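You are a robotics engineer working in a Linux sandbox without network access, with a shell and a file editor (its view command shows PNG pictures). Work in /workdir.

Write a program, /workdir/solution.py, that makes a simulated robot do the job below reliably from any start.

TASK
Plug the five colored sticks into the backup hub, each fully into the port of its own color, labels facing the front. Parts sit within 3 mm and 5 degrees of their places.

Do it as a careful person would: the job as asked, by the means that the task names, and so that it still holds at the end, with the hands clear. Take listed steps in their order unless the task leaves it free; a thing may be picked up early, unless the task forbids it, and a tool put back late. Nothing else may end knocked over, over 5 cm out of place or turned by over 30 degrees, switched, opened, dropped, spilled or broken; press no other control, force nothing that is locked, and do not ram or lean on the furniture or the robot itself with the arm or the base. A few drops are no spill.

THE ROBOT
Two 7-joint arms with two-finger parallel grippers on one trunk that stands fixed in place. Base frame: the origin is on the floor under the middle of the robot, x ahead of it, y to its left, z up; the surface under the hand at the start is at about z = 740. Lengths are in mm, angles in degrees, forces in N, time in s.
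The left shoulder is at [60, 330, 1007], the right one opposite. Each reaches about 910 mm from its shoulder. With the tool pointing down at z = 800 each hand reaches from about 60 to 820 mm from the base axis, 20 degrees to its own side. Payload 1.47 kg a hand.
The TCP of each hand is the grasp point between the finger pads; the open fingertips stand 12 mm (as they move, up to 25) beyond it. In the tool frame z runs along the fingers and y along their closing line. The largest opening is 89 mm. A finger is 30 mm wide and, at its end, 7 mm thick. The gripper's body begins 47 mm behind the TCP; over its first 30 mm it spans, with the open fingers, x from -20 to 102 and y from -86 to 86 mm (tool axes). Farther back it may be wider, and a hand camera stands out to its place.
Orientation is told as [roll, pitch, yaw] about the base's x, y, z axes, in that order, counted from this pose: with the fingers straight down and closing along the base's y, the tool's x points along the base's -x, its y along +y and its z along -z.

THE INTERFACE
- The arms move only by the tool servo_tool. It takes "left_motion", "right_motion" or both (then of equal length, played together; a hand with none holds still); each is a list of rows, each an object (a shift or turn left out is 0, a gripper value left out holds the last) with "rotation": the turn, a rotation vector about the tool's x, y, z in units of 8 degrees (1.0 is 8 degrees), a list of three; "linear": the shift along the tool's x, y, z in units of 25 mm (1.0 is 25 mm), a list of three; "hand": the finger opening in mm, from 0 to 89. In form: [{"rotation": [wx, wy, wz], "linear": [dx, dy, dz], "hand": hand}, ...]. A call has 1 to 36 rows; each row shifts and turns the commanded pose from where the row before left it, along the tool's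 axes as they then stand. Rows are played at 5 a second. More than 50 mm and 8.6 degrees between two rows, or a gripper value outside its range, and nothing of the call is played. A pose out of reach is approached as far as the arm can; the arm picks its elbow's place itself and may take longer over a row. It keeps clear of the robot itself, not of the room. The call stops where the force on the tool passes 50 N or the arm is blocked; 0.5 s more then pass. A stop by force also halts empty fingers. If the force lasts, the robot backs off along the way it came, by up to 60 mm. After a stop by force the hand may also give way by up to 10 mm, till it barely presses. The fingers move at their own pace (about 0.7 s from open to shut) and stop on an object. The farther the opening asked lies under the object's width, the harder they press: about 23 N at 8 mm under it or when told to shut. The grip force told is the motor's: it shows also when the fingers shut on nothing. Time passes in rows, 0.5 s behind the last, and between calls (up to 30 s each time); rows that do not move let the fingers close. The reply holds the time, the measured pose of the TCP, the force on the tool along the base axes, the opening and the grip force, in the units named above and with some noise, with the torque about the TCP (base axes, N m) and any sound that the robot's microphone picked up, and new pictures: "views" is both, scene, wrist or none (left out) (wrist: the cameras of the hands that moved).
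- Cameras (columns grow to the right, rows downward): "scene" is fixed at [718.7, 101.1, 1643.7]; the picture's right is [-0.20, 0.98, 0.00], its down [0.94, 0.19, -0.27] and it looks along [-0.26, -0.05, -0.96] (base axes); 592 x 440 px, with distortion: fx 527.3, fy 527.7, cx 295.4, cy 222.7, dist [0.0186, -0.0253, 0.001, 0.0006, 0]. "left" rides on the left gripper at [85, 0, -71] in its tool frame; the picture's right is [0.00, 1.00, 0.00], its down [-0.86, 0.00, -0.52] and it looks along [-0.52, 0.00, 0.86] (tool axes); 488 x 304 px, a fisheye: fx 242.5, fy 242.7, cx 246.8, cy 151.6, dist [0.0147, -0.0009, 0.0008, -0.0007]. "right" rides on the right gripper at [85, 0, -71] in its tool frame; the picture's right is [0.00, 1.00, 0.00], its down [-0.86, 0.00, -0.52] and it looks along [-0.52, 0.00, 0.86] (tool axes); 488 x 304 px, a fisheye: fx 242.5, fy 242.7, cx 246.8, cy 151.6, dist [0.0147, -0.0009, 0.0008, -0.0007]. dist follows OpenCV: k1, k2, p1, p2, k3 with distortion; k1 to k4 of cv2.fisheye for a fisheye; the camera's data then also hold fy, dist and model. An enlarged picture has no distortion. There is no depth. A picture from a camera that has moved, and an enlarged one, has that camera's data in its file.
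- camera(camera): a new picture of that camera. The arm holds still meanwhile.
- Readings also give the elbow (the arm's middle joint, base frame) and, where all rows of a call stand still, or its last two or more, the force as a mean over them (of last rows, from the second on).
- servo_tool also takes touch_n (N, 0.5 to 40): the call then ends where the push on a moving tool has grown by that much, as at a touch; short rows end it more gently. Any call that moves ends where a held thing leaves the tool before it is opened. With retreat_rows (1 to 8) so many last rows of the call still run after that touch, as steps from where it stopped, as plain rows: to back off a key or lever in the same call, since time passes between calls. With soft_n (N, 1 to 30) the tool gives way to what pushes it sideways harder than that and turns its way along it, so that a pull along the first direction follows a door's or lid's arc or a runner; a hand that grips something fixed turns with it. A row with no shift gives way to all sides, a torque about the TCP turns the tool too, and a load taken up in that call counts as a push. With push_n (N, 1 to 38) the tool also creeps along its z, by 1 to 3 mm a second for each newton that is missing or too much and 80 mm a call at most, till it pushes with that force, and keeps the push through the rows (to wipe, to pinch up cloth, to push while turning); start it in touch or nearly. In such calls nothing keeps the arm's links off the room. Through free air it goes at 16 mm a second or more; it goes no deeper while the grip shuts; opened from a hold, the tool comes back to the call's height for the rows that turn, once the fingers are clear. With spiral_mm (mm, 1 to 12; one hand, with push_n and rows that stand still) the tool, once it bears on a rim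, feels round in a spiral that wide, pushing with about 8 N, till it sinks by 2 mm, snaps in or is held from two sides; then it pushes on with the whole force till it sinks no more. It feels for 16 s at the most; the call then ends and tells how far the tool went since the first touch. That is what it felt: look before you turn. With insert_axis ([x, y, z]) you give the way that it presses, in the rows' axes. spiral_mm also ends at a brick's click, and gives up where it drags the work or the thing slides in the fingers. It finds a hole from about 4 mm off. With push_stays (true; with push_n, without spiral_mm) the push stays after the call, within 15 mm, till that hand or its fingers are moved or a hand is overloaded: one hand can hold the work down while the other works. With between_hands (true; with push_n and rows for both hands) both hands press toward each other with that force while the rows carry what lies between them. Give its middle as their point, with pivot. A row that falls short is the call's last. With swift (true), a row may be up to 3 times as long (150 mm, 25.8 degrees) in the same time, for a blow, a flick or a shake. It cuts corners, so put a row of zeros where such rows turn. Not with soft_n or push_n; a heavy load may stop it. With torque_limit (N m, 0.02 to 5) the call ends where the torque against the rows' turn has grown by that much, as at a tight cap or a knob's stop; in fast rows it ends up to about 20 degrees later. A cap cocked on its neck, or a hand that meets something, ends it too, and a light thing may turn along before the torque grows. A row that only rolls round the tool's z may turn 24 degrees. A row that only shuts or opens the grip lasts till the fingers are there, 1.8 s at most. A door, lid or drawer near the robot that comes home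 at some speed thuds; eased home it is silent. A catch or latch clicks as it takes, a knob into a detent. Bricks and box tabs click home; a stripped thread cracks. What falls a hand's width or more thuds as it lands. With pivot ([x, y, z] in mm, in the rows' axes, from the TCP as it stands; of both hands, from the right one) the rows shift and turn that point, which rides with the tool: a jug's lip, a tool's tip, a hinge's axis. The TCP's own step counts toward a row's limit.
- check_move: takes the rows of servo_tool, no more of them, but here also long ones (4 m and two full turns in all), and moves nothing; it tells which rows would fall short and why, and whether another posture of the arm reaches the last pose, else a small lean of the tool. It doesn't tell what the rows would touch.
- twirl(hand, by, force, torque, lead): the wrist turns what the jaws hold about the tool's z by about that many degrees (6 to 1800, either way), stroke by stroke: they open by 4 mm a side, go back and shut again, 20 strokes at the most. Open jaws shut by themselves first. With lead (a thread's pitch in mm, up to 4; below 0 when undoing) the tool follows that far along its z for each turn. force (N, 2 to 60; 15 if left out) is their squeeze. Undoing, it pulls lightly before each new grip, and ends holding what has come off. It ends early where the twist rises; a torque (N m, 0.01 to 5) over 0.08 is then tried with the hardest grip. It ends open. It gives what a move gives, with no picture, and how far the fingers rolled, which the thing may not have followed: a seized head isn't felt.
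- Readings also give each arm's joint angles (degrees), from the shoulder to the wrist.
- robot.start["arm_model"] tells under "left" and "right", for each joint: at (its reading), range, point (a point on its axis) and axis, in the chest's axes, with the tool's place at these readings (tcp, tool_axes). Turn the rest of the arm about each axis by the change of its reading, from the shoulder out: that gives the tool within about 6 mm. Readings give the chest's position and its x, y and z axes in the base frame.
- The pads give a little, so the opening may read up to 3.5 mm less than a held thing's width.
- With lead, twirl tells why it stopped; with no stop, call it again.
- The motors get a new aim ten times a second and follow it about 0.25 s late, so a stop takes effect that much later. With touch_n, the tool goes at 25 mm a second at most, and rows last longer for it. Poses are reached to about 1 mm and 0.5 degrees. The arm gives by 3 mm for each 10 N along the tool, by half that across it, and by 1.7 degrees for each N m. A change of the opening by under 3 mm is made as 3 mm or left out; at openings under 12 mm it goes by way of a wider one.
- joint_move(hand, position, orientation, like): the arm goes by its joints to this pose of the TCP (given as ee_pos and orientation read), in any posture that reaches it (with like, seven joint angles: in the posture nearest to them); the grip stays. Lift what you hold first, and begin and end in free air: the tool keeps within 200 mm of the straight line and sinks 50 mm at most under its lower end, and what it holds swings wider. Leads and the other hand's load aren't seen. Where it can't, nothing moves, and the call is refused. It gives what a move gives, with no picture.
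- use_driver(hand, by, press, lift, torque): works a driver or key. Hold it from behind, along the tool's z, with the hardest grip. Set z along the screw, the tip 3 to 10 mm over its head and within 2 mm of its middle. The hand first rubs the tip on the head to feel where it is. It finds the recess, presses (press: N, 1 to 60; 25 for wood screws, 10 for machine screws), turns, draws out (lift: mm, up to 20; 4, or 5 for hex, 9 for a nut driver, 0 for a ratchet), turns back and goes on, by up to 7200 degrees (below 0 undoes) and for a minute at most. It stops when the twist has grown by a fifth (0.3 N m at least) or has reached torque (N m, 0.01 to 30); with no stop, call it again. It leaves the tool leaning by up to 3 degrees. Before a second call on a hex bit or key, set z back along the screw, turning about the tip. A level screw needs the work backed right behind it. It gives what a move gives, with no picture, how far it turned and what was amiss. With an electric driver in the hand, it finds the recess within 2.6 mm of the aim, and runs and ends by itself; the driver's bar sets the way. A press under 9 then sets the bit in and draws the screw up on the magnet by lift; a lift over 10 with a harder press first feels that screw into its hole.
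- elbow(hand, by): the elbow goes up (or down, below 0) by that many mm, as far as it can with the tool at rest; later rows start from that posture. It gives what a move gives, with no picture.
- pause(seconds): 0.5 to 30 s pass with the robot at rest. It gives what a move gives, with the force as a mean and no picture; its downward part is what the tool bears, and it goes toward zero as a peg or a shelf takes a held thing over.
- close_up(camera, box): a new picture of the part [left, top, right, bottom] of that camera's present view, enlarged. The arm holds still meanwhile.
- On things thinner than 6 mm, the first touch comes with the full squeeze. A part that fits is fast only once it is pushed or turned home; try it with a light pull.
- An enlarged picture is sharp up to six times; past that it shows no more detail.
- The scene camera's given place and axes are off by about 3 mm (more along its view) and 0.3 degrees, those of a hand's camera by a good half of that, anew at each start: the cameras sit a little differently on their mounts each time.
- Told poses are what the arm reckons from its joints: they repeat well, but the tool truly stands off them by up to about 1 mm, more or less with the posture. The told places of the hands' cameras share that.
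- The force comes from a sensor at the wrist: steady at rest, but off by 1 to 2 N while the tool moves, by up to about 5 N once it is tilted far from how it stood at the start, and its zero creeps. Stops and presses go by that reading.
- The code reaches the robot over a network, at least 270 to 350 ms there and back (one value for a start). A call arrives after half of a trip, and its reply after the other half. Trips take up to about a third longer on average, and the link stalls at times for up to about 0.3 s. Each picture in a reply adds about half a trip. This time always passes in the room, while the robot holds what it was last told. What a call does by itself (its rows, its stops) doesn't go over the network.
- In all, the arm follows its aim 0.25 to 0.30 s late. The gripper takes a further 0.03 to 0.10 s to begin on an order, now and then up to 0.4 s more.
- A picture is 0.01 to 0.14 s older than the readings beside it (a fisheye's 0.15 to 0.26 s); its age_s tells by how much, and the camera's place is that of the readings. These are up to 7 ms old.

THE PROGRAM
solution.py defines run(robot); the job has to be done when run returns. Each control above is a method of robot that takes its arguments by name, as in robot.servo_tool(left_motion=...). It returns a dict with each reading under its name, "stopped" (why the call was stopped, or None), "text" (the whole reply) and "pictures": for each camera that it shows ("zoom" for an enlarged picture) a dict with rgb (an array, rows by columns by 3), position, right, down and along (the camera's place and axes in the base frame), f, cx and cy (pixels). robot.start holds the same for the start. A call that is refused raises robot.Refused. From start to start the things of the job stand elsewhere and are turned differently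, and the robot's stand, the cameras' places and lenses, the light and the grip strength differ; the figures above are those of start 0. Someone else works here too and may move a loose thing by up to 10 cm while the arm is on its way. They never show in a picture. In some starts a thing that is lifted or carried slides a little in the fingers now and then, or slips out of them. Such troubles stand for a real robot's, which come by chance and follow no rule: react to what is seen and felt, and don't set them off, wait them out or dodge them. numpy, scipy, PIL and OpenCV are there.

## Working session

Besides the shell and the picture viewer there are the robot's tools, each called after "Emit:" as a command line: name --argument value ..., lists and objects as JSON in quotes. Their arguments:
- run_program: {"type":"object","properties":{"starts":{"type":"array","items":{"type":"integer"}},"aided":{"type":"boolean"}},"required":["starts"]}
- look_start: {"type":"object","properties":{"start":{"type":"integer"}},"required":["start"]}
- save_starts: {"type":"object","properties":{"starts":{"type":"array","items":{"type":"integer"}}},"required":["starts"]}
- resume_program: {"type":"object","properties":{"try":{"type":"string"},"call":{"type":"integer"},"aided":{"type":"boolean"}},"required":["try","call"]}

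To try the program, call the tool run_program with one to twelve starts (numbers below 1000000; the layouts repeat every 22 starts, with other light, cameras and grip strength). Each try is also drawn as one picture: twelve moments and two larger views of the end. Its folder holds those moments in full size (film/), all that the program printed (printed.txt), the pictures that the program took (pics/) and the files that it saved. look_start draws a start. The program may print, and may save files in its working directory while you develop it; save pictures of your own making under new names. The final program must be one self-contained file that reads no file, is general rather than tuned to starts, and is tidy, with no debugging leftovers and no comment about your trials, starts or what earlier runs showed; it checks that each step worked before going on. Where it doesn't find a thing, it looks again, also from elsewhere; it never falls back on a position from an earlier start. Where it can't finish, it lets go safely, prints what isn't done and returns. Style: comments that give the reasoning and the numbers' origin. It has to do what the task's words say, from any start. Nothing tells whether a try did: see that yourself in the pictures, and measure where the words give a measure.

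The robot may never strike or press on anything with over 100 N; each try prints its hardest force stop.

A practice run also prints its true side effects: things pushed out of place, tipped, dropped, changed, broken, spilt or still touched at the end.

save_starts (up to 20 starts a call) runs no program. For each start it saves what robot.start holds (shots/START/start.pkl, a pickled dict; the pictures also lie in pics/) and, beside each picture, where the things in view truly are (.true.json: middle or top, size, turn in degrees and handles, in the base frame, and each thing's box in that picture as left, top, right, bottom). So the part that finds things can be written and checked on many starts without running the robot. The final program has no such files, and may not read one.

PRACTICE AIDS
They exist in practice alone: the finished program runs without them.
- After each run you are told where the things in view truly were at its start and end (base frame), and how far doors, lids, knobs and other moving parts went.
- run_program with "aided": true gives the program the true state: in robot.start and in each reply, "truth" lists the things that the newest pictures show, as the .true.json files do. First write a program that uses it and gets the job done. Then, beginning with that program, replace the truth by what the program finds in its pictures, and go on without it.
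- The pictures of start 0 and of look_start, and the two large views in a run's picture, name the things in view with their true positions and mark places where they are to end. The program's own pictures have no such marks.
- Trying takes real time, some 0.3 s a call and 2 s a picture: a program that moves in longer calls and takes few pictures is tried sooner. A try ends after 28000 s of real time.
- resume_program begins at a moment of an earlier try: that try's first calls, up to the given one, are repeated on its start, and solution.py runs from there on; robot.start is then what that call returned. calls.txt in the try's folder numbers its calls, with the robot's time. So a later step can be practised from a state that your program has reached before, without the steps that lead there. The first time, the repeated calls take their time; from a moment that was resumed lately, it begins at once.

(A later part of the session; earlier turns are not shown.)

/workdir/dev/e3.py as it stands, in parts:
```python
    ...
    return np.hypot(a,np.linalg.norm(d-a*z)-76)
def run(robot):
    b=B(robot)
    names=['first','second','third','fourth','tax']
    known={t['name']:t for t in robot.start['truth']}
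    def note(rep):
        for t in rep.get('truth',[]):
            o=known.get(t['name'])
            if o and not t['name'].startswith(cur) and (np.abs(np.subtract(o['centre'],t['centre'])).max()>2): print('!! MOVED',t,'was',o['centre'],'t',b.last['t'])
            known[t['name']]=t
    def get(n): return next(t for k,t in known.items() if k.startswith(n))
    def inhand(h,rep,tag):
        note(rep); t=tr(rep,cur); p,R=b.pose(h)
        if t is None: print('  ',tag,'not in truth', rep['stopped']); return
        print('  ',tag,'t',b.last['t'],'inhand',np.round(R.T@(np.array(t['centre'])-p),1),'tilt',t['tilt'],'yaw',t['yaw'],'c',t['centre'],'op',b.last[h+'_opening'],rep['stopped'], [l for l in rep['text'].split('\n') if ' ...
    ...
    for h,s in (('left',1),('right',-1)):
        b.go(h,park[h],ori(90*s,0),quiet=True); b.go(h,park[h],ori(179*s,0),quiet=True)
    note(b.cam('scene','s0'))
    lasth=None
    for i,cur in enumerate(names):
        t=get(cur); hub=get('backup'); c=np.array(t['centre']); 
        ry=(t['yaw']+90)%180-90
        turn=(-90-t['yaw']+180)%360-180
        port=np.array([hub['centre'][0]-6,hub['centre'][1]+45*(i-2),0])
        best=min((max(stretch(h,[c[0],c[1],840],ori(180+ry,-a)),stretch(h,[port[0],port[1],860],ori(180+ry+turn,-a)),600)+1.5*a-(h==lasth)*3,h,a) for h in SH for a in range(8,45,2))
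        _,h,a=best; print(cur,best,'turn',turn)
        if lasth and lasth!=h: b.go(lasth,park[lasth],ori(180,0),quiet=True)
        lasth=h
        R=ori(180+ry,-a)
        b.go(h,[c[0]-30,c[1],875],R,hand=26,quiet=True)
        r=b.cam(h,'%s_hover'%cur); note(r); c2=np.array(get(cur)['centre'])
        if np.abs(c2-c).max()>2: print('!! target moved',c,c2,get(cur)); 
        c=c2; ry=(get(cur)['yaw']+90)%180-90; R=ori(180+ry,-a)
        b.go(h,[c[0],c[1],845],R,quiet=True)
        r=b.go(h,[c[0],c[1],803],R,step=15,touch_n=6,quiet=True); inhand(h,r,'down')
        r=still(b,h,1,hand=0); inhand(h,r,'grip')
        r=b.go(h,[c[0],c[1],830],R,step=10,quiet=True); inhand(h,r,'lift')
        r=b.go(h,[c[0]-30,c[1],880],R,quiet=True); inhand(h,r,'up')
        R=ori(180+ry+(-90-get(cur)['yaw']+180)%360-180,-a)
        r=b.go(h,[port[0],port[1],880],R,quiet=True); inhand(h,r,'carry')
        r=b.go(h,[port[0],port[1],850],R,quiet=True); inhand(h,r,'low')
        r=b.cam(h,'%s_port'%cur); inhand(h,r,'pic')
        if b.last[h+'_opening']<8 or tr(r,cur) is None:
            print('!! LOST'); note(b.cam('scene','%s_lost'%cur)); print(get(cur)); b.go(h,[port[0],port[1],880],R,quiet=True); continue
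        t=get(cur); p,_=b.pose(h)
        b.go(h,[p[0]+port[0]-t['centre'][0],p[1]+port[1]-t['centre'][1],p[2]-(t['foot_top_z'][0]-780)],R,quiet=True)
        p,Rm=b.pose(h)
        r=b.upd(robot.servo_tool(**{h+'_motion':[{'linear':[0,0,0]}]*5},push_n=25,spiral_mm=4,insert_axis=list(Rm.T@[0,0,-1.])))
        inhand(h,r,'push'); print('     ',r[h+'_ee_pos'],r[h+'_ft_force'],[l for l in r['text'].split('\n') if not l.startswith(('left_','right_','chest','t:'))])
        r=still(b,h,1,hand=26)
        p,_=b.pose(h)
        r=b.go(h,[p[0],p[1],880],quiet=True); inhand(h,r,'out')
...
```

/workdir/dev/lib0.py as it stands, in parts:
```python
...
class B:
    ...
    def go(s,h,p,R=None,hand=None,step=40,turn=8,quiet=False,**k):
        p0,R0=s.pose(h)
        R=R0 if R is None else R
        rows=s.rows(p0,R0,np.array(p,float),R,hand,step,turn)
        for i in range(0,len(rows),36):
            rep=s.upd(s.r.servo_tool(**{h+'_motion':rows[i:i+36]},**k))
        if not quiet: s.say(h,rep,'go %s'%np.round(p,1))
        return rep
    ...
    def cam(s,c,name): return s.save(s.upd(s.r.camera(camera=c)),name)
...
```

Emit:
run_program --starts '[1,2,3,7]' --aided true

```text
start 1: the program ran to its end; ended at 148 s after 77 calls; force stops 0; side effects: none; picture: runs/006_start1/film.png
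truly, at the start (base frame, mm): first quarter stick middle [738.0, 141.0, 781.0], turned -1.0 degrees; second quarter stick middle [733.0, -27.0, 781.0], turned 179.0 degrees; third quarter stick middle [740.0, 225.0, 781.0], turned 179.0 degrees; fourth quarter stick middle [735.0, 57.0, 781.0], turned -1.0 degrees; tax key stick middle [737.0, 99.0, 781.0], turned 179.0 degrees; backup hub middle [590.0, 100.0, 758.0], turned 90.0 degrees; old white stick middle [734.0, 15.0, 781.0], turned -1.0 degrees; old black stick middle [739.0, 183.0, 781.0], turned -1.0 degrees; stick rack middle [737.0, 99.0, 752.0], turned 89.0 degrees
truly, at the end (base frame, mm): first quarter stick middle [714.0, 141.0, 792.0], turned -1.0 degrees; second quarter stick middle [586.0, 53.0, 799.0], turned -90.0 degrees; third quarter stick middle [584.0, 100.0, 794.0], turned -90.0 degrees; fourth quarter stick middle [584.0, 144.0, 793.0], turned -90.0 degrees; tax key stick middle [584.0, 188.0, 794.0], turned -91.0 degrees; backup hub middle [590.0, 100.0, 758.0], turned 90.0 degrees; old black stick middle [738.0, 183.0, 781.0], turned -1.0 degrees
ft t 106.1 inhand [-4.6 -0.2 19.8] tilt 0 yaw -1.0 c [735.0, 57.0, 809.0] op 12.0 None []
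   up t 107.5 inhand [-4.5 -0.7 20.5] tilt 0 yaw -1.0 c [705.0, 58.0, 859.0] op 12.0 None []
   carry t 110.9 inhand [-7.1 -1.3 19.4] tilt 1 yaw -90.0 c [586.0, 148.0, 859.0] op 12.0 None []
   low t 112.0 inhand [-6.4 -1.7 20.2] tilt 0 yaw -90.0 c [586.0, 146.0, 829.0] op 12.0 None []
   pic t 112.0 inhand [-7.3 -1.7 19.9] tilt 0 yaw -90.0 c [586.0, 147.0, 829.0] op 12.0 None []
   push t 117.5 inhand [-7.1 -1.  20.1] tilt 0 yaw -90.0 c [584.0, 144.0, 793.0] op 12.0 stopped in row 5 (left hand): it sank and bears again, or is held from two sides; the commanded pose is now the measured one ['heard: snap']
      [583.1, 141.9, 814.2] [-0.4, 0.9, 0.5] ["left joints allow a turn about the tool's z of: [140.0, -270.0]", 'the left tool went since the first touch: [0.2, -0.6, -7.7]', 'heard: snap', 'stopped in row 5 (left hand): it sank and bears again, or is held from two sides; the commanded pose is now the measured one']
   out t 120.1 inhand [-22.8  -0.7  84.2] tilt 0 yaw -90.0 c [584.0, 144.0, 793.0] op 25.9 None []
tax (np.float64(614.1032787530289), 'left', 10) turn 91.0
   down t 127.9 inhand [-4.9  0.1 22.2] tilt 0 yaw 179.0 c [736.0, 99.0, 781.0] op 25.9 None []
   grip t 129.4 inhand [-4.3 -0.4 20.9] tilt 0 yaw 179.0 c [736.0, 99.0, 782.0] op 12.0 None []
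   lift t 130.8 inhand [-4.  -1.1 21.5] tilt 1 yaw 179.0 c [736.0, 100.0, 808.0] op 12.0 None []
   up t 132.1 inhand [-4.9 -0.5 21.2] tilt 0 yaw 180.0 c [705.0, 101.0, 857.0] op 12.0 None []
   carry t 135.4 inhand [-5.2  0.8 21.5] tilt 1 yaw -91.0 c [585.0, 188.0, 859.0] op 12.0 None []
   low t 136.4 inhand [-5.2  1.4 21.6] tilt 0 yaw -91.0 c [585.0, 188.0, 828.0] op 12.0 None []
   pic t 136.4 inhand [-4.3  1.4 22.8] tilt 0 yaw -91.0 c [585.0, 189.0, 827.0] op 12.0 None []
   push t 141.9 inhand [-5.   1.1 21. ] tilt 0 yaw -91.0 c [584.0, 188.0, 794.0] op 12.0 stopped in row 5 (left hand): it sank and bears again, or is held from two sides; the commanded pose is now the measured one ['heard: snap']
      [583.1, 189.2, 815.6] [0.5, 0.1, 0.1] ["left joints allow a turn about the tool's z of: [320.0, -100.0]", 'the left tool went since the first touch: [0.2, -0.9, -7.5]', 'heard: snap', 'stopped in row 5 (left hand): it sank and bears again, or is held from two sides; the commanded pose is now the measured one']
   out t 144.4 inhand [-16.1   1.2  83.5] tilt 0 yaw -91.0 c [584.0, 188.0, 794.0] op 25.9 None []

start 2: the program ran to its end; ended at 162 s after 79 calls; force stops 0; side effects: none; picture: runs/006_start2/film.png
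truly, at the start (base frame, mm): first quarter stick middle [687.0, 96.0, 781.0], turned 1.0 degrees; second quarter stick middle [689.0, -72.0, 781.0], turned -179.0 degrees; third quarter stick middle [686.0, 180.0, 781.0], turned -179.0 degrees; fourth quarter stick middle [688.0, 12.0, 781.0], turned 1.0 degrees; tax key stick middle [687.0, 54.0, 781.0], turned -179.0 degrees; backup hub middle [540.0, 50.0, 758.0], turned 90.0 degrees; old black stick middle [686.0, 138.0, 781.0], turned 1.0 degrees; old white stick middle [688.0, -30.0, 781.0], turned 1.0 degrees; stick rack middle [687.0, 54.0, 752.0], turned 91.0 degrees
truly, at the end (base frame, mm): first quarter stick middle [534.0, -38.0, 793.0], turned -90.0 degrees; second quarter stick middle [534.0, 6.0, 794.0], turned -91.0 degrees; third quarter stick middle [534.0, 50.0, 794.0], turned -89.0 degrees; fourth quarter stick middle [534.0, 94.0, 794.0], turned -90.0 degrees; tax key stick middle [534.0, 138.0, 794.0], turned -90.0 degrees; backup hub middle [540.0, 50.0, 758.0], turned 90.0 degrees; old black stick middle [686.0, 138.0, 781.0], turned 1.0 degrees; stick rack middle [687.0, 54.0, 752.0], turned 91.0 degrees; old white stick middle [688.0, -30.0, 781.0], turned 1.0 degrees
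.0, 781.0] op 12.2 None []
   lift t 117.0 inhand [-2.7 -0.7 20.3] tilt 0 yaw 1.0 c [689.0, 13.0, 809.0] op 12.2 None []
   up t 118.6 inhand [-2.8 -0.2 20.4] tilt 0 yaw 1.0 c [658.0, 12.0, 860.0] op 12.2 None []
   carry t 122.1 inhand [-3.5 -0.3 21. ] tilt 1 yaw -90.0 c [534.0, 96.0, 859.0] op 12.2 None []
   low t 123.4 inhand [-3.4  0.4 20.9] tilt 0 yaw -90.0 c [533.0, 95.0, 829.0] op 12.2 None []
   pic t 123.4 inhand [-3.4 -0.6 20.9] tilt 0 yaw -90.0 c [534.0, 95.0, 829.0] op 12.2 None []
   push t 129.4 inhand [-3.4  0.1 21.1] tilt 0 yaw -90.0 c [534.0, 94.0, 793.0] op 12.2 stopped in row 5 (left hand): it sank and bears again, or is held from two sides; the commanded pose is now the measured one ['heard: snap']
      [534.2, 93.6, 814.4] [0.4, -0.4, 0.2] ["left joints allow a turn about the tool's z of: [150.0, -280.0]", 'the left tool went since the first touch: [0.2, 0.1, -7.9]', 'heard: snap', 'stopped in row 5 (left hand): it sank and bears again, or is held from two sides; the commanded pose is now the measured one']
   out t 132.1 inhand [-11.8  -0.3  84.8] tilt 0 yaw -90.0 c [534.0, 94.0, 794.0] op 25.8 None []
tax (609.0, 'left', 8) turn 89.0
   down t 140.1 inhand [-2.8 -0.5 21.2] tilt 0 yaw -179.0 c [687.0, 54.0, 781.0] op 25.8 None []
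   grip t 141.6 inhand [-3.2 -0.5 22.4] tilt 0 yaw -179.0 c [687.0, 54.0, 781.0] op 12.2 None []
   lift t 143.2 inhand [-2.5 -0.3 22.5] tilt 0 yaw -179.0 c [687.0, 55.0, 806.0] op 12.2 None []
   up t 144.7 inhand [-3.1 -0.2 22.1] tilt 0 yaw -179.0 c [657.0, 53.0, 858.0] op 12.2 None []
   carry t 148.1 inhand [-2.3  0.  21.8] tilt 0 yaw -90.0 c [534.0, 141.0, 859.0] op 12.2 None []
   low t 149.4 inhand [-2.5 -0.1 21.7] tilt 0 yaw -90.0 c [534.0, 141.0, 828.0] op 12.2 None []
   pic t 149.4 inhand [-2.5 -0.1 21.7] tilt 0 yaw -90.0 c [534.0, 141.0, 828.0] op 12.2 None []
   push t 155.0 inhand [-2.7 -0.1 22.6] tilt 0 yaw -90.0 c [534.0, 138.0, 793.0] op 12.2 stopped in row 5 (left hand): it sank and bears again, or is held from two sides; the commanded pose is now the measured one ['heard: snap']
      [534.3, 137.6, 815.8] [0.2, -0.1, 1.1] ["left joints allow a turn about the tool's z of: [330.0, -100.0]", 'the left tool went since the first touch: [0.4, 0.0, -7.6]', 'heard: snap', 'stopped in row 5 (left hand): it sank and bears again, or is held from two sides; the commanded pose is now the measured one']
   out t 157.6 inhand [-11.8   0.6  84.5] tilt 0 yaw -90.0 c [534.0, 138.0, 794.0] op 25.8 None []

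start 3: the program ran to its end; ended at 157 s after 79 calls; force stops 0; side effects: none; picture: runs/006_start3/film.png
truly, at the start (base frame, mm): first quarter stick middle [737.0, 96.0, 781.0], turned -3.0 degrees; second quarter stick middle [727.0, -72.0, 781.0], turned 177.0 degrees; third quarter stick middle [741.0, 180.0, 781.0], turned 177.0 degrees; fourth quarter stick middle [732.0, 12.0, 781.0], turned -3.0 degrees; tax key stick middle [734.0, 54.0, 781.0], turned 177.0 degrees; backup hub middle [590.0, 50.0, 758.0], turned 90.0 degrees; old white stick middle [730.0, -30.0, 781.0], turned -3.0 degrees; old black stick middle [739.0, 138.0, 781.0], turned -3.0 degrees; stick rack middle [734.0, 54.0, 752.0], turned 87.0 degrees
truly, at the end (base frame, mm): first quarter stick middle [584.0, -38.0, 794.0], turned -91.0 degrees; second quarter stick middle [584.0, 6.0, 794.0], turned -90.0 degrees; third quarter stick middle [584.0, 50.0, 794.0], turned -90.0 degrees; fourth quarter stick middle [584.0, 94.0, 793.0], turned -90.0 degrees; tax key stick middle [584.0, 138.0, 794.0], turned -90.0 degrees; backup hub middle [590.0, 50.0, 758.0], turned 90.0 degrees; old black stick middle [739.0, 138.0, 781.0], turned -3.0 degrees
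[]
   lift t 113.1 inhand [-6.4 -0.4 20. ] tilt 0 yaw -3.0 c [732.0, 12.0, 809.0] op 11.9 None []
   up t 114.5 inhand [-7.2 -0.6 20.2] tilt 1 yaw -3.0 c [702.0, 13.0, 859.0] op 11.9 None []
   carry t 117.8 inhand [-6.9 -0.2 20.2] tilt 0 yaw -90.0 c [585.0, 96.0, 859.0] op 11.9 None []
   low t 118.9 inhand [-6.7 -0.3 20. ] tilt 0 yaw -90.0 c [584.0, 95.0, 829.0] op 11.9 None []
   pic t 118.9 inhand [-8.  -0.3 20.6] tilt 0 yaw -90.0 c [584.0, 96.0, 828.0] op 11.9 None []
   push t 124.8 inhand [-7.1  0.1 20.5] tilt 0 yaw -90.0 c [584.0, 94.0, 793.0] op 11.9 stopped in row 5 (left hand): it sank and bears again, or is held from two sides; the commanded pose is now the measured one ['heard: snap']
      [584.1, 93.5, 814.7] [-0.3, 0.2, 0.5] ["left joints allow a turn about the tool's z of: [140.0, -270.0]", 'the left tool went since the first touch: [0.2, 0.0, -7.6]', 'heard: snap', 'stopped in row 5 (left hand): it sank and bears again, or is held from two sides; the commanded pose is now the measured one']
   out t 127.9 inhand [-26.8   0.4  82.3] tilt 0 yaw -90.0 c [584.0, 94.0, 793.0] op 25.8 None []
tax (np.float64(618.7412583731142), 'left', 14) turn 93.0
   down t 135.7 inhand [-5.8 -0.4 21.2] tilt 0 yaw 177.0 c [734.0, 54.0, 781.0] op 25.8 None []
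   grip t 137.0 inhand [-5.4 -0.4 20. ] tilt 0 yaw 177.0 c [734.0, 54.0, 782.0] op 11.9 None []
   lift t 138.6 inhand [-4.6 -0.5 20.7] tilt 0 yaw 177.0 c [734.0, 54.0, 809.0] op 11.9 None []
   up t 139.9 inhand [-5.7 -0.2 20.3] tilt 1 yaw 177.0 c [703.0, 55.0, 858.0] op 11.9 None []
   carry t 143.3 inhand [-4.8  0.3 20.9] tilt 0 yaw -90.0 c [585.0, 139.0, 859.0] op 11.9 None []
   low t 144.7 inhand [-4.9 -0.7 20.3] tilt 0 yaw -90.0 c [583.0, 141.0, 829.0] op 11.9 None []
   pic t 144.7 inhand [-4.9  0.3 20.3] tilt 0 yaw -90.0 c [584.0, 141.0, 829.0] op 11.9 None []
   push t 150.3 inhand [-5.1 -0.4 21.2] tilt 0 yaw -90.0 c [584.0, 138.0, 793.0] op 11.9 stopped in row 5 (left hand): it sank and bears again, or is held from two sides; the commanded pose is now the measured one ['heard: snap']
      [584.5, 137.7, 814.8] [-0.8, -0.3, 1.1] ["left joints allow a turn about the tool's z of: [320.0, -90.0]", 'the left tool went since the first touch: [0.2, -0.6, -7.6]', 'heard: snap', 'stopped in row 5 (left hand): it sank and bears again, or is held from two sides; the commanded pose is now the measured one']
   out t 153.0 inhand [-20.9   0.4  82.9] tilt 0 yaw -90.0 c [584.0, 138.0, 794.0] op 25.8 None []

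start 7: the program ran to its end; ended at 145 s after 77 calls; force stops 0; side effects: none; picture: runs/006_start7/film.png
truly, at the start (base frame, mm): first quarter stick middle [741.0, -63.0, 781.0], turned 0.0 degrees; second quarter stick middle [741.0, -231.0, 781.0], turned 180.0 degrees; third quarter stick middle [741.0, 21.0, 781.0], turned 180.0 degrees; fourth quarter stick middle [741.0, -147.0, 781.0], turned 0.0 degrees; tax key stick middle [741.0, -105.0, 781.0], turned 180.0 degrees; backup hub middle [590.0, -100.0, 758.0], turned 90.0 degrees
truly, at the end (base frame, mm): first quarter stick middle [584.0, -188.0, 794.0], turned -91.0 degrees; second quarter stick middle [584.0, -144.0, 794.0], turned -90.0 degrees; third quarter stick middle [584.0, -100.0, 794.0], turned -89.0 degrees; fourth quarter stick middle [584.0, -56.0, 794.0], turned -89.0 degrees; tax key stick middle [584.0, -12.0, 793.0], turned -90.0 degrees; backup hub middle [590.0, -100.0, 758.0], turned 90.0 degrees; old white stick middle [741.0, -189.0, 781.0], turned 0.0 degrees
]
   lift t 98.9 inhand [-3.3 -0.5 22.1] tilt 0 yaw 0.0 c [741.0, -146.0, 808.0] op 11.9 None []
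   up t 100.3 inhand [-2.9 -1.  21.5] tilt 1 yaw -1.0 c [711.0, -146.0, 858.0] op 11.9 None []
   carry t 103.5 inhand [-4.1  0.2 21.8] tilt 0 yaw -89.0 c [584.0, -55.0, 857.0] op 11.9 None []
   low t 104.7 inhand [-3.5 -0.3 21.7] tilt 0 yaw -89.0 c [584.0, -55.0, 829.0] op 11.9 None []
   pic t 104.7 inhand [-3.5 -0.3 21.7] tilt 0 yaw -89.0 c [584.0, -55.0, 829.0] op 11.9 None []
   push t 112.1 inhand [-3.6  0.6 21.2] tilt 1 yaw -89.0 c [584.0, -56.0, 794.0] op 11.9 stopped in row 5 (right hand): it sank and bears again, or is held from two sides; the commanded pose is now the measured one ['heard: snap']
      [584.9, -56.6, 815.5] [0.9, 0.3, 1.1] ["right joints allow a turn about the tool's z of: [80.0, -320.0]", 'the right tool went since the first touch: [0.6, -2.1, -11.0]', 'heard: snap', 'stopped in row 5 (right hand): it sank and bears again, or is held from two sides; the commanded pose is now the measured one']
   out t 114.6 inhand [-13.6   0.   84.1] tilt 1 yaw -89.0 c [584.0, -56.0, 794.0] op 26.1 None []
tax (615.0, 'right', 12) turn 90.0
   down t 122.1 inhand [-4.7  0.1 20.6] tilt 0 yaw 180.0 c [741.0, -105.0, 781.0] op 26.1 None []
   grip t 123.5 inhand [-4.8 -0.9 20.9] tilt 0 yaw -180.0 c [741.0, -104.0, 781.0] op 11.9 None []
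   lift t 125.0 inhand [-4.1 -0.3 20. ] tilt 0 yaw 180.0 c [741.0, -105.0, 810.0] op 11.9 None []
   up t 126.4 inhand [-3.9 -0.3 20.1] tilt 0 yaw -180.0 c [711.0, -105.0, 859.0] op 11.9 None []
   carry t 129.6 inhand [-3.7  0.3 20.6] tilt 0 yaw -90.0 c [585.0, -9.0, 860.0] op 11.9 None []
   low t 130.7 inhand [-3.4 -0.2 20.9] tilt 0 yaw -90.0 c [584.0, -8.0, 829.0] op 11.9 None []
   pic t 130.7 inhand [-4.4 -0.2 20.6] tilt 0 yaw -90.0 c [584.0, -9.0, 829.0] op 11.9 None []
   push t 138.2 inhand [-3.7  0.1 20.9] tilt 0 yaw -90.0 c [584.0, -12.0, 793.0] op 11.9 stopped in row 5 (right hand): it sank and bears again, or is held from two sides; the commanded pose is now the measured one ['heard: snap']
      [583.9, -12.7, 814.2] [0.0, 0.1, -0.5] ["right joints allow a turn about the tool's z of: [270.0, -140.0]", 'the right tool went since the first touch: [0.3, -2.8, -11.0]', 'heard: snap', 'stopped in row 5 (right hand): it sank and bears again, or is held from two sides; the commanded pose is now the measured one']
   out t 140.7 inhand [-16.7  -0.2  85.3] tilt 0 yaw -90.0 c [584.0, -12.0, 793.0] op 26.1 None []
```

```bash
cd /workdir; head -28 runs/006_start1/printed.txt | cut -c1-210; grep -h '!!' runs/006_*/printed.txt | cut -c1-250; ls runs/006_start1/pics | grep png | tr '\n' ' '
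```

```text
first (612.0, 'left', 8) turn -89.0
   down t 20.6 inhand [-2.7  0.7 20.6] tilt 0 yaw -1.0 c [738.0, 141.0, 781.0] op 25.7 None []
   grip t 21.9 inhand [-3.  -0.5 20.2] tilt 1 yaw -1.0 c [738.0, 142.0, 782.0] op 12.0 None []
   lift t 23.4 inhand [-3.6 -0.5 21. ] tilt 1 yaw -1.0 c [737.0, 141.0, 809.0] op 12.0 None []
   up t 24.8 inhand [-6.5  0.4 88.1] tilt 0 yaw -1.0 c [714.0, 141.0, 792.0] op 0.0 stopped in row 2 (left hand): the held thing left the tool; the commanded pose is now the measured one []
   carry t 28.0 inhand [-142.7 -128.9   69.7] tilt 0 yaw -1.0 c [714.0, 142.0, 792.0] op 0.0 None []
   low t 29.3 inhand [-139.  -131.3   38. ] tilt 0 yaw -1.0 c [714.0, 142.0, 792.0] op 0.0 None []
   pic t 29.3 inhand [-139.  -131.3   38. ] tilt 0 yaw -1.0 c [714.0, 142.0, 792.0] op 0.0 None []
!! LOST
{'name': 'first quarter stick', 'centre': [714.0, 142.0, 792.0], 'size': [20.0, 12.0, 57.0], 'yaw': -1.0, 'tilt': 0, 'foot_top_z': [764.0, 821.0]}
second (627.0, 'right', 18) turn 91.0
   down t 43.7 inhand [-6.5  0.5 20.5] tilt 0 yaw 179.0 c [733.0, -27.0, 781.0] op 25.7 None []
   grip t 45.0 inhand [-6.1  0.6 19.7] tilt 0 yaw 179.0 c [733.0, -27.0, 782.0] op 12.0 None []
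   lift t 46.5 inhand [-5.9  0.8 20.1] tilt 1 yaw 179.0 c [733.0, -28.0, 809.0] op 12.0 None []
   up t 47.9 inhand [-6.   1.3 20.7] tilt 1 yaw 179.0 c [704.0, -28.0, 859.0] op 12.0 None []
   carry t 51.2 inhand [-6.9  0.5 20.1] tilt 1 yaw -90.0 c [584.0, 54.0, 859.0] op 12.0 None []
   low t 52.4 inhand [-16.8   0.3  44.3] tilt 7 yaw -90.0 c [584.0, 53.0, 803.0] op 12.0 None []
   pic t 52.4 inhand [-19.7   0.3  43.4] tilt 12 yaw -90.0 c [584.0, 50.0, 803.0] op 12.0 None []
   push t 64.1 inhand [-21.   -0.3  41.4] tilt 8 yaw -90.0 c [586.0, 53.0, 799.0] op 12.5 stopped in row 5 (right hand): it sank and bears again, or is held from two sides; the commanded pose is now the measure
      [588.2, 60.2, 844.8] [-2.4, -0.6, 1.1] ["right joints allow a turn about the tool's z of: [250.0, -140.0]", 'the right tool went since the first touch: [3.6, -0.3, -5.9]', 'stopped in row 5 (right hand): 
   out t 66.5 inhand [-31.2   0.2  74.6] tilt 8 yaw -90.0 c [586.0, 53.0, 799.0] op 25.9 None []
third (612.0, 'left', 8) turn 91.0
   down t 77.5 inhand [-3.1 -0.3 20.8] tilt 0 yaw 179.0 c [740.0, 225.0, 781.0] op 25.9 None []
   grip t 79.8 inhand [-3.7 -1.3 20. ] tilt 0 yaw 179.0 c [739.0, 226.0, 782.0] op 12.0 None []
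   lift t 81.2 inhand [-3.5 -1.3 20.3] tilt 0 yaw 179.0 c [739.0, 226.0, 808.0] op 12.0 None []
   up t 82.6 inhand [-3.1 -1.2 20.4] tilt 1 yaw 179.0 c [710.0, 227.0, 860.0] op 12.0 None []
   carry t 85.9 inhand [-4.4  1.8 20.8] tilt 0 yaw -90.0 c [586.0, 98.0, 859.0] op 12.0 None []
   low t 87.0 inhand [-4.4  0.8 20.2] tilt 0 yaw -89.0 c [585.0, 99.0, 830.0] op 12.0 None []
!! LOST
000_left.png 000_right.png 000_scene.png 007_scene.png 009_left.png 019_left.png 020_scene.png 025_right.png 035_right.png 044_left.png 055_left.png 063_left.png 073_left.png 080_left.png 090_left.png 098_scene.png 
```

View /workdir/runs/006_start1/film.png

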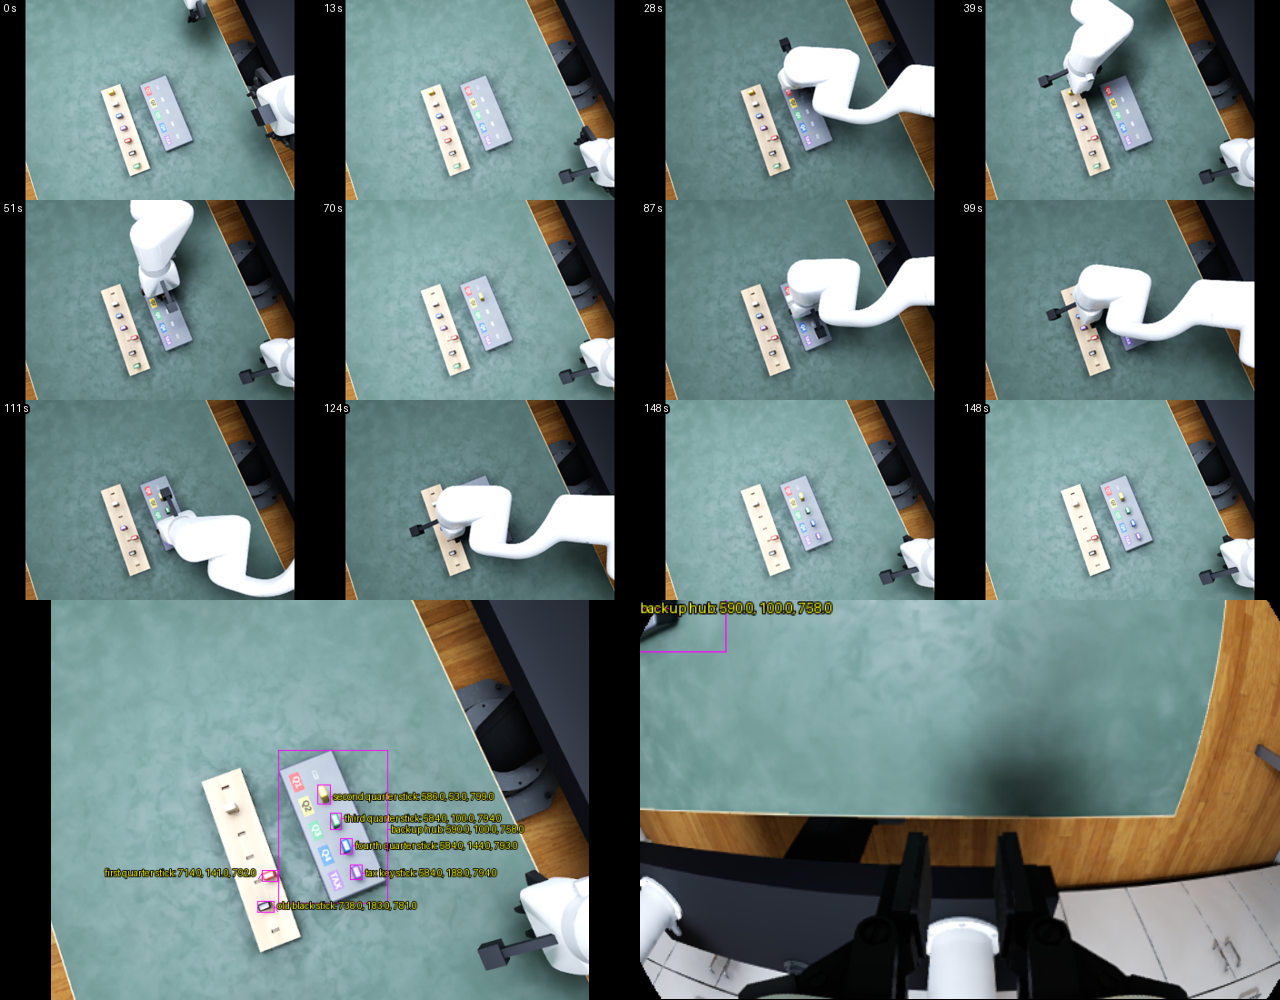

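```bash
cd /workdir; python3 - <<'E'
s=open('dev/e3.py').read()
s=s.replace("def run(robot):\n    b=B(robot)\n","import builtins\nLOG=open('log.txt','w')\ndef print(*a):\n    builtins.print(*a,file=LOG); LOG.flush()\ndef run(robot):\n    b=B(robot)\n")
s=s.replace("port=np.array([hub['centre'][0]-6,hub['centre'][1]+45*(i-2),0])","port=np.array([hub['centre'][0]-6,hub['centre'][1]+44*(i-2),0])")
s=s.replace("r=b.go(h,[c[0]-30,c[1],880],R,quiet=True); inhand(h,r,'up')","r=b.go(h,[c[0]-30,c[1],880],R,quiet=True); inhand(h,r,'up')\n        if b.last[h+'_opening']<8:\n            print('!! LOST'); b.go(h,[c[0]-30,c[1],900],R,hand=60,quiet=True); note(b.cam(h,'%s_lost'%cur)); print('!!',get(cur)); continue")
s=s.replace("r=b.go(h,[port[0],port[1],850],R,quiet=True); inhand(h,r,'low')","r=b.go(h,[port[0],port[1],865],R,quiet=True); inhand(h,r,'low')")
s=s.replace("print(get(cur)); b.go","print('!!',get(cur)); b.go")
open('dev/e3.py','w').write(s)
E
cat dev/lib0.py dev/e3.py > solution.py
```

```text
(no output)
```

Emit:
run_program --starts '[4,5,6,8,9,10,11,12,13,14]' --aided true

```text
start 4: the program ran to its end; ended at 169 s after 79 calls; force stops 0; side effects: none; picture: runs/007_start4/film.png
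truly, at the start (base frame, mm): first quarter stick middle [731.0, 90.0, 781.0], turned -1.0 degrees; second quarter stick middle [728.0, -78.0, 781.0], turned 179.0 degrees; third quarter stick middle [732.0, 174.0, 781.0], turned 179.0 degrees; fourth quarter stick middle [730.0, 6.0, 781.0], turned -1.0 degrees; tax key stick middle [730.0, 48.0, 781.0], turned 179.0 degrees; backup hub middle [590.0, 50.0, 758.0], turned 90.0 degrees; old black stick middle [732.0, 132.0, 781.0], turned -1.0 degrees
truly, at the end (base frame, mm): first quarter stick middle [582.0, -38.0, 794.0], turned -90.0 degrees; second quarter stick middle [582.0, 6.0, 794.0], turned -90.0 degrees; third quarter stick middle [582.0, 50.0, 798.0], turned -90.0 degrees; fourth quarter stick middle [582.0, 94.0, 794.0], turned -91.0 degrees; tax key stick middle [582.0, 138.0, 793.0], turned -90.0 degrees; backup hub middle [588.0, 50.0, 758.0], turned 90.0 degrees; old black stick middle [732.0, 132.0, 781.0], turned -1.0 degrees

start 5: the program ran to its end; ended at 150 s after 79 calls; force stops 0; side effects: none; picture: runs/007_start5/film.png
truly, at the start (base frame, mm): first quarter stick middle [730.0, 142.0, 781.0], turned 0.0 degrees; second quarter stick middle [730.0, -26.0, 781.0], turned 180.0 degrees; third quarter stick middle [730.0, 226.0, 781.0], turned 180.0 degrees; fourth quarter stick middle [730.0, 58.0, 781.0], turned 0.0 degrees; tax key stick middle [730.0, 100.0, 781.0], turned 180.0 degrees; backup hub middle [590.0, 100.0, 758.0], turned 90.0 degrees; old white stick middle [730.0, 16.0, 781.0], turned 0.0 degrees; old black stick middle [730.0, 184.0, 781.0], turned 0.0 degrees
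truly, at the end (base frame, mm): first quarter stick middle [584.0, 12.0, 793.0], turned -90.0 degrees; second quarter stick middle [584.0, 56.0, 794.0], turned -89.0 degrees; third quarter stick middle [584.0, 100.0, 794.0], turned -89.0 degrees; fourth quarter stick middle [584.0, 144.0, 794.0], turned -91.0 degrees; tax key stick middle [584.0, 188.0, 794.0], turned -90.0 degrees; backup hub middle [590.0, 100.0, 758.0], turned 90.0 degrees; old black stick middle [730.0, 184.0, 781.0], turned 0.0 degrees; stick rack middle [730.0, 100.0, 752.0], turned 90.0 degrees

start 6: the program ran to its end; ended at 168 s after 79 calls; force stops 0; side effects: none; picture: runs/007_start6/film.png
truly, at the start (base frame, mm): first quarter stick middle [683.0, -8.0, 781.0], turned 4.0 degrees; second quarter stick middle [694.0, -175.0, 781.0], turned -176.0 degrees; third quarter stick middle [677.0, 76.0, 781.0], turned -176.0 degrees; fourth quarter stick middle [689.0, -91.0, 781.0], turned 4.0 degrees; tax key stick middle [686.0, -50.0, 781.0], turned -176.0 degrees; backup hub middle [540.0, -50.0, 758.0], turned 90.0 degrees; old black stick middle [680.0, 34.0, 781.0], turned 4.0 degrees; old white stick middle [691.0, -133.0, 781.0], turned 4.0 degrees
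truly, at the end (base frame, mm): first quarter stick middle [532.0, -138.0, 794.0], turned -91.0 degrees; second quarter stick middle [532.0, -95.0, 798.0], turned -90.0 degrees; third quarter stick middle [532.0, -51.0, 794.0], turned -90.0 degrees; fourth quarter stick middle [533.0, -7.0, 794.0], turned -90.0 degrees; tax key stick middle [533.0, 38.0, 793.0], turned -90.0 degrees; backup hub middle [538.0, -51.0, 758.0], turned 90.0 degrees; old white stick middle [692.0, -134.0, 781.0], turned 4.0 degrees; old black stick middle [680.0, 34.0, 781.0], turned 4.0 degrees; stick rack middle [686.0, -51.0, 752.0], turned 94.0 degrees

start 8: the program ran to its end; ended at 150 s after 79 calls; force stops 0; side effects: none; picture: runs/007_start8/film.png
truly, at the start (base frame, mm): first quarter stick middle [680.0, -8.0, 781.0], turned 0.0 degrees; second quarter stick middle [680.0, -176.0, 781.0], turned 180.0 degrees; third quarter stick middle [680.0, 76.0, 781.0], turned 180.0 degrees; fourth quarter stick middle [680.0, -92.0, 781.0], turned 0.0 degrees; tax key stick middle [680.0, -50.0, 781.0], turned 180.0 degrees; backup hub middle [540.0, -50.0, 758.0], turned 90.0 degrees; old white stick middle [680.0, -134.0, 781.0], turned 0.0 degrees; old black stick middle [680.0, 34.0, 781.0], turned 0.0 degrees; stick rack middle [680.0, -50.0, 752.0], turned 90.0 degrees
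truly, at the end (base frame, mm): first quarter stick middle [534.0, -138.0, 794.0], turned -90.0 degrees; second quarter stick middle [534.0, -94.0, 794.0], turned -90.0 degrees; third quarter stick middle [534.0, -50.0, 794.0], turned -90.0 degrees; fourth quarter stick middle [534.0, -6.0, 794.0], turned -90.0 degrees; tax key stick middle [534.0, 38.0, 794.0], turned -90.0 degrees; backup hub middle [540.0, -50.0, 758.0], turned 90.0 degrees; old white stick middle [680.0, -134.0, 781.0], turned 0.0 degrees; old black stick middle [680.0, 34.0, 781.0], turned 0.0 degrees; stick rack middle [680.0, -50.0, 752.0], turned 90.0 degrees

start 9: the program ran to its end; ended at 67 s after 57 calls; force stops 0; side effects: none; picture: runs/007_start9/film.png
truly, at the start (base frame, mm): first quarter stick middle [730.0, -58.0, 781.0], turned 0.0 degrees; second quarter stick middle [730.0, -226.0, 781.0], turned 180.0 degrees; third quarter stick middle [730.0, 26.0, 781.0], turned 180.0 degrees; fourth quarter stick middle [730.0, -142.0, 781.0], turned 0.0 degrees; tax key stick middle [730.0, -100.0, 781.0], turned 180.0 degrees; backup hub middle [590.0, -100.0, 758.0], turned 90.0 degrees; old white stick middle [730.0, -184.0, 781.0], turned 0.0 degrees
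truly, at the end (base frame, mm): first quarter stick middle [730.0, -58.0, 781.0], turned 0.0 degrees; second quarter stick middle [730.0, -226.0, 781.0], turned 180.0 degrees; third quarter stick middle [730.0, 26.0, 781.0], turned 180.0 degrees; fourth quarter stick middle [730.0, -142.0, 781.0], turned 0.0 degrees; tax key stick middle [730.0, -100.0, 781.0], turned 180.0 degrees; backup hub middle [590.0, -100.0, 758.0], turned 90.0 degrees; old white stick middle [730.0, -184.0, 781.0], turned 0.0 degrees

start 10: the program ran to its end; ended at 157 s after 80 calls; force stops 0; side effects: none; picture: runs/007_start10/film.png
truly, at the start (base frame, mm): first quarter stick middle [680.0, 42.0, 781.0], turned 0.0 degrees; second quarter stick middle [680.0, -126.0, 781.0], turned 180.0 degrees; third quarter stick middle [680.0, 126.0, 781.0], turned 180.0 degrees; fourth quarter stick middle [680.0, -42.0, 781.0], turned 0.0 degrees; tax key stick middle [680.0, 0.0, 781.0], turned 180.0 degrees; backup hub middle [540.0, 0.0, 758.0], turned 90.0 degrees; old black stick middle [680.0, 84.0, 781.0], turned 0.0 degrees; old white stick middle [680.0, -84.0, 781.0], turned 0.0 degrees; stick rack middle [680.0, 0.0, 752.0], turned 90.0 degrees
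truly, at the end (base frame, mm): first quarter stick middle [534.0, -88.0, 794.0], turned -90.0 degrees; second quarter stick middle [534.0, -44.0, 794.0], turned -89.0 degrees; third quarter stick middle [534.0, 0.0, 793.0], turned -90.0 degrees; fourth quarter stick middle [534.0, 44.0, 794.0], turned -90.0 degrees; tax key stick middle [534.0, 88.0, 794.0], turned -90.0 degrees; backup hub middle [540.0, 0.0, 758.0], turned 90.0 degrees; old black stick middle [679.0, 84.0, 781.0], turned 0.0 degrees; old white stick middle [680.0, -84.0, 781.0], turned 0.0 degrees

start 11: the program ran to its end; ended at 151 s after 80 calls; force stops 0; side effects: none; picture: runs/007_start11/film.png
truly, at the start (base frame, mm): first quarter stick middle [730.0, 42.0, 781.0], turned 0.0 degrees; second quarter stick middle [730.0, -126.0, 781.0], turned 180.0 degrees; third quarter stick middle [730.0, 126.0, 781.0], turned 180.0 degrees; fourth quarter stick middle [730.0, -42.0, 781.0], turned 0.0 degrees; tax key stick middle [730.0, 0.0, 781.0], turned 180.0 degrees; backup hub middle [590.0, 0.0, 758.0], turned 90.0 degrees; old black stick middle [730.0, 84.0, 781.0], turned 0.0 degrees; old white stick middle [730.0, -84.0, 781.0], turned 0.0 degrees
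truly, at the end (base frame, mm): first quarter stick middle [584.0, -88.0, 794.0], turned -91.0 degrees; second quarter stick middle [584.0, -44.0, 794.0], turned -90.0 degrees; third quarter stick middle [584.0, 0.0, 794.0], turned -90.0 degrees; fourth quarter stick middle [584.0, 44.0, 794.0], turned -90.0 degrees; tax key stick middle [584.0, 88.0, 794.0], turned -90.0 degrees; backup hub middle [590.0, 0.0, 758.0], turned 90.0 degrees; old white stick middle [730.0, -84.0, 781.0], turned 0.0 degrees; old black stick middle [730.0, 84.0, 781.0], turned 0.0 degrees

start 12: the program ran to its end; ended at 162 s after 77 calls; force stops 0; side effects: none; picture: runs/007_start12/film.png
truly, at the start (base frame, mm): first quarter stick middle [680.0, -8.0, 781.0], turned 0.0 degrees; second quarter stick middle [680.0, -176.0, 781.0], turned 180.0 degrees; third quarter stick middle [680.0, 76.0, 781.0], turned 180.0 degrees; fourth quarter stick middle [680.0, -92.0, 781.0], turned 0.0 degrees; tax key stick middle [680.0, -50.0, 781.0], turned 180.0 degrees; old white stick middle [680.0, -134.0, 781.0], turned 0.0 degrees; backup hub middle [540.0, -50.0, 758.0], turned 90.0 degrees; stick rack middle [680.0, -50.0, 752.0], turned 90.0 degrees; old black stick middle [680.0, 34.0, 781.0], turned 0.0 degrees
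truly, at the end (base frame, mm): first quarter stick middle [534.0, -138.0, 794.0], turned -90.0 degrees; second quarter stick middle [534.0, -94.0, 794.0], turned -90.0 degrees; third quarter stick middle [506.0, -41.0, 782.0], turned -93.0 degrees; fourth quarter stick middle [534.0, -6.0, 794.0], turned -90.0 degrees; tax key stick middle [533.0, 37.0, 794.0], turned -90.0 degrees; backup hub middle [540.0, -50.0, 758.0], turned 90.0 degrees; old white stick middle [680.0, -136.0, 781.0], turned 0.0 degrees; stick rack middle [680.0, -53.0, 752.0], turned 90.0 degrees; old black stick middle [680.0, 31.0, 781.0], turned 0.0 degrees

start 13: the program ran to its end; ended at 144 s after 77 calls; force stops 0; side effects: none; picture: runs/007_start13/film.png
truly, at the start (base frame, mm): first quarter stick middle [730.0, -58.0, 781.0], turned 0.0 degrees; second quarter stick middle [730.0, -226.0, 781.0], turned 180.0 degrees; third quarter stick middle [730.0, 26.0, 781.0], turned 180.0 degrees; fourth quarter stick middle [730.0, -142.0, 781.0], turned 0.0 degrees; tax key stick middle [730.0, -100.0, 781.0], turned 180.0 degrees; backup hub middle [590.0, -100.0, 758.0], turned 90.0 degrees; old black stick middle [730.0, -16.0, 781.0], turned 0.0 degrees; old white stick middle [730.0, -184.0, 781.0], turned 0.0 degrees; stick rack middle [730.0, -100.0, 752.0], turned 90.0 degrees
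truly, at the end (base frame, mm): first quarter stick middle [584.0, -188.0, 794.0], turned -89.0 degrees; second quarter stick middle [584.0, -144.0, 794.0], turned -90.0 degrees; third quarter stick middle [584.0, -100.0, 794.0], turned -90.0 degrees; fourth quarter stick middle [584.0, -56.0, 794.0], turned -90.0 degrees; tax key stick middle [584.0, -12.0, 794.0], turned -90.0 degrees; backup hub middle [590.0, -100.0, 758.0], turned 90.0 degrees; old white stick middle [730.0, -184.0, 781.0], turned 0.0 degrees; stick rack middle [730.0, -100.0, 752.0], turned 90.0 degrees

start 14: the program ran to its end; ended at 153 s after 80 calls; force stops 0; side effects: none; picture: runs/007_start14/film.png
truly, at the start (base frame, mm): first quarter stick middle [680.0, 42.0, 781.0], turned 0.0 degrees; second quarter stick middle [680.0, -126.0, 781.0], turned 180.0 degrees; third quarter stick middle [680.0, 126.0, 781.0], turned 180.0 degrees; fourth quarter stick middle [680.0, -42.0, 781.0], turned 0.0 degrees; tax key stick middle [680.0, 0.0, 781.0], turned 180.0 degrees; backup hub middle [540.0, 0.0, 758.0], turned 90.0 degrees; old white stick middle [680.0, -84.0, 781.0], turned 0.0 degrees; old black stick middle [680.0, 84.0, 781.0], turned 0.0 degrees; stick rack middle [680.0, 0.0, 752.0], turned 90.0 degrees
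truly, at the end (base frame, mm): first quarter stick middle [534.0, -88.0, 794.0], turned -90.0 degrees; second quarter stick middle [534.0, -44.0, 794.0], turned -90.0 degrees; third quarter stick middle [534.0, 0.0, 794.0], turned -90.0 degrees; fourth quarter stick middle [534.0, 44.0, 794.0], turned -90.0 degrees; tax key stick middle [534.0, 88.0, 794.0], turned -90.0 degrees; backup hub middle [540.0, 0.0, 758.0], turned 90.0 degrees; old black stick middle [680.0, 84.0, 781.0], turned 0.0 degrees; old white stick middle [680.0, -84.0, 781.0], turned 0.0 degrees
```

```bash
cd /workdir; cat > dev/anom.py <<'E'
import re,sys,numpy as np
for f in sys.argv[1:]:
    L=open(f).read().split('\n'); blocks=[]
    for l in L:
        if re.match(r'(first|second|third|fourth|tax) ',l): blocks.append([l])
        elif blocks: blocks[-1].append(l)
    for b in blocks:
        v=[(l.split()[0],np.array(re.search(r'inhand \[(.*?)\]',l).group(1).split(),float)) for l in b if 'inhand' in l]
        d=dict(v); bad=any(np.abs(x-d['grip']).max()>3 for k,x in v if k in('lift','up','carry','low','pic','push')) if 'grip' in d else True
        if bad or not any('snap' in l for l in b) or any('!!' in l for l in b):
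            print(f,b[0])
            for l in b[1:]:
                if l.split()[:1] in(['down'],['out']): continue
                l=re.sub(r'"(left|right) joints allow.*?", ','',l); l=l.replace('; the commanded pose is now the measured one','').replace(' None []','').replace('.0,',',').replace('.0]',']').replace('inhand ','').replace('it sank and bears again, or is held from two sides','SANK')
                print(l[:170])
E
python3 dev/anom.py runs/007_start{4,5,6,8,10,11,12,13,14}/log.txt runs/006_start{2,3,7}/printed.txt; head -12 runs/007_start9/log.txt | cut -c1-260
```

```text
runs/007_start4/log.txt third (612.0, 'left', 8) turn 91.0
   grip t 81.4 [-3.5  0.4 21.1] tilt 1 yaw 179.0 c [732, 174, 782] op 12.0
   lift t 82.9 [-3.7  0.1 21.9] tilt 0 yaw 179.0 c [731, 174, 807] op 12.0
   up t 84.4 [-2.9 -0.4 21.9] tilt 0 yaw 179.0 c [702, 174, 858] op 12.0
   carry t 87.9 [-3.7 -0.1 21.7] tilt 1 yaw -90.0 c [585, 50, 857] op 12.0
   low t 89.0 [-3.9 -0.2 22. ] tilt 1 yaw -90.0 c [584, 48, 843] op 12.0
   pic t 89.0 [-2.9 -0.2 22.1] tilt 1 yaw -90.0 c [584, 49, 843] op 12.0
   push t 109.5 [-3.2  0.6 21.4] tilt 1 yaw -90.0 c [582, 50, 798] op 12.0
      [581.3, 50.1, 819.6] [2.4, 4.5, 5.4] ['the left tool went since the first touch: [-2.8, -0.3, -3.3]']
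runs/007_start6/log.txt second (609.0, 'right', 8) turn 86.0
   grip t 49.2 [-2.9  0.7 21.1] tilt 0 yaw -176.0 c [694, -176, 782] op 12.2
   lift t 50.8 [-2.5  0.8 22.1] tilt 0 yaw -176.0 c [694, -176, 808] op 12.2
   up t 52.8 [-2.3  0.6 22. ] tilt 0 yaw -176.0 c [665, -175, 858] op 12.2
   carry t 55.9 [-2.6  0.2 21.5] tilt 0 yaw -90.0 c [535, -93, 859] op 12.2
   low t 57.1 [-2.4 -0.7 21.4] tilt 0 yaw -90.0 c [533, -93, 843] op 12.2
   pic t 57.1 [-2.4 -0.7 21.4] tilt 0 yaw -90.0 c [533, -93, 843] op 12.2
   push t 76.8 [-2.  -1.1 21.1] tilt 2 yaw -90.0 c [531, -95, 798] op 12.2
      [531.7, -96.5, 819.2] [3.7, 8.8, 5.2] ['the right tool went since the first touch: [-3.1, -2.1, -3.1]']
runs/007_start12/log.txt third (612.0, 'left', 8) turn 90.0
   grip t 81.7 [-2.4 -1.  20.7] tilt 1 yaw 180.0 c [680, 75, 782] op 11.8
   lift t 84.0 [-2.  -0.2 20.7] tilt 0 yaw 180.0 c [681, 74, 808] op 11.8
   up t 85.5 [-2.1 -0.9 21. ] tilt 1 yaw -180.0 c [651, 75, 859] op 11.8
   carry t 88.9 [-4.1 -2.1 76.5] tilt 13 yaw -95.0 c [532, -43, 804] op 0.0 stopped in row 12 (left hand): the held thing left the tool []
   low t 90.1 [ -2.8 -28.9  83.6] tilt 90 yaw -93.0 c [506, -41, 782] op 0.0
   pic t 90.1 [ -2.8 -28.9  83.6] tilt 90 yaw -93.0 c [506, -41, 782] op 0.0
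!! LOST
!! {'name': 'third quarter stick', 'centre': [506, -41, 782], 'size': [20, 12, 57], 'yaw': -93, 'tilt': 90, 'foot_top_z': [776, 788]}
first (621.0, 'right', 14) turn -90.0
   down t 15.6 inhand [116.2 405.2 191. ] tilt 0 yaw 0.0 c [730.0, -58.0, 781.0] op 25.6 None []
   grip t 16.9 inhand [116.2 405.2 191. ] tilt 0 yaw 0.0 c [730.0, -58.0, 781.0] op 0.0 None []
   lift t 19.2 inhand [119.5 404.  192.1] tilt 0 yaw 0.0 c [730.0, -58.0, 781.0] op 0.0 None []
   up t 20.3 inhand [117.4 404.9 191.4] tilt 0 yaw 0.0 c [730.0, -58.0, 781.0] op 0.0 None []
!! LOST
!! {'name': 'first quarter stick', 'centre': [730.0, -58.0, 781.0], 'size': [20.0, 12.0, 57.0], 'yaw': 0.0, 'tilt': 0, 'foot_top_z': [753.0, 810.0]}
second (609.0, 'right', 8) turn 90.0
   down t 26.2 inhand [-34.8 339.2 188.3] tilt 0 yaw 180.0 c [730.0, -226.0, 781.0] op 26.0 None []
   grip t 27.8 inhand [-35.  339.5 188.6] tilt 0 yaw 180.0 c [730.0, -226.0, 781.0] op 0.0 None []
   lift t 30.0 inhand [-32.3 340.1 189.3] tilt 0 yaw 180.0 c [730.0, -226.0, 781.0] op 0.0 None []
   up t 31.1 inhand [-32.2 340.  189.3] tilt 0 yaw 180.0 c [730.0, -226.0, 781.0] op 0.0 None []
```

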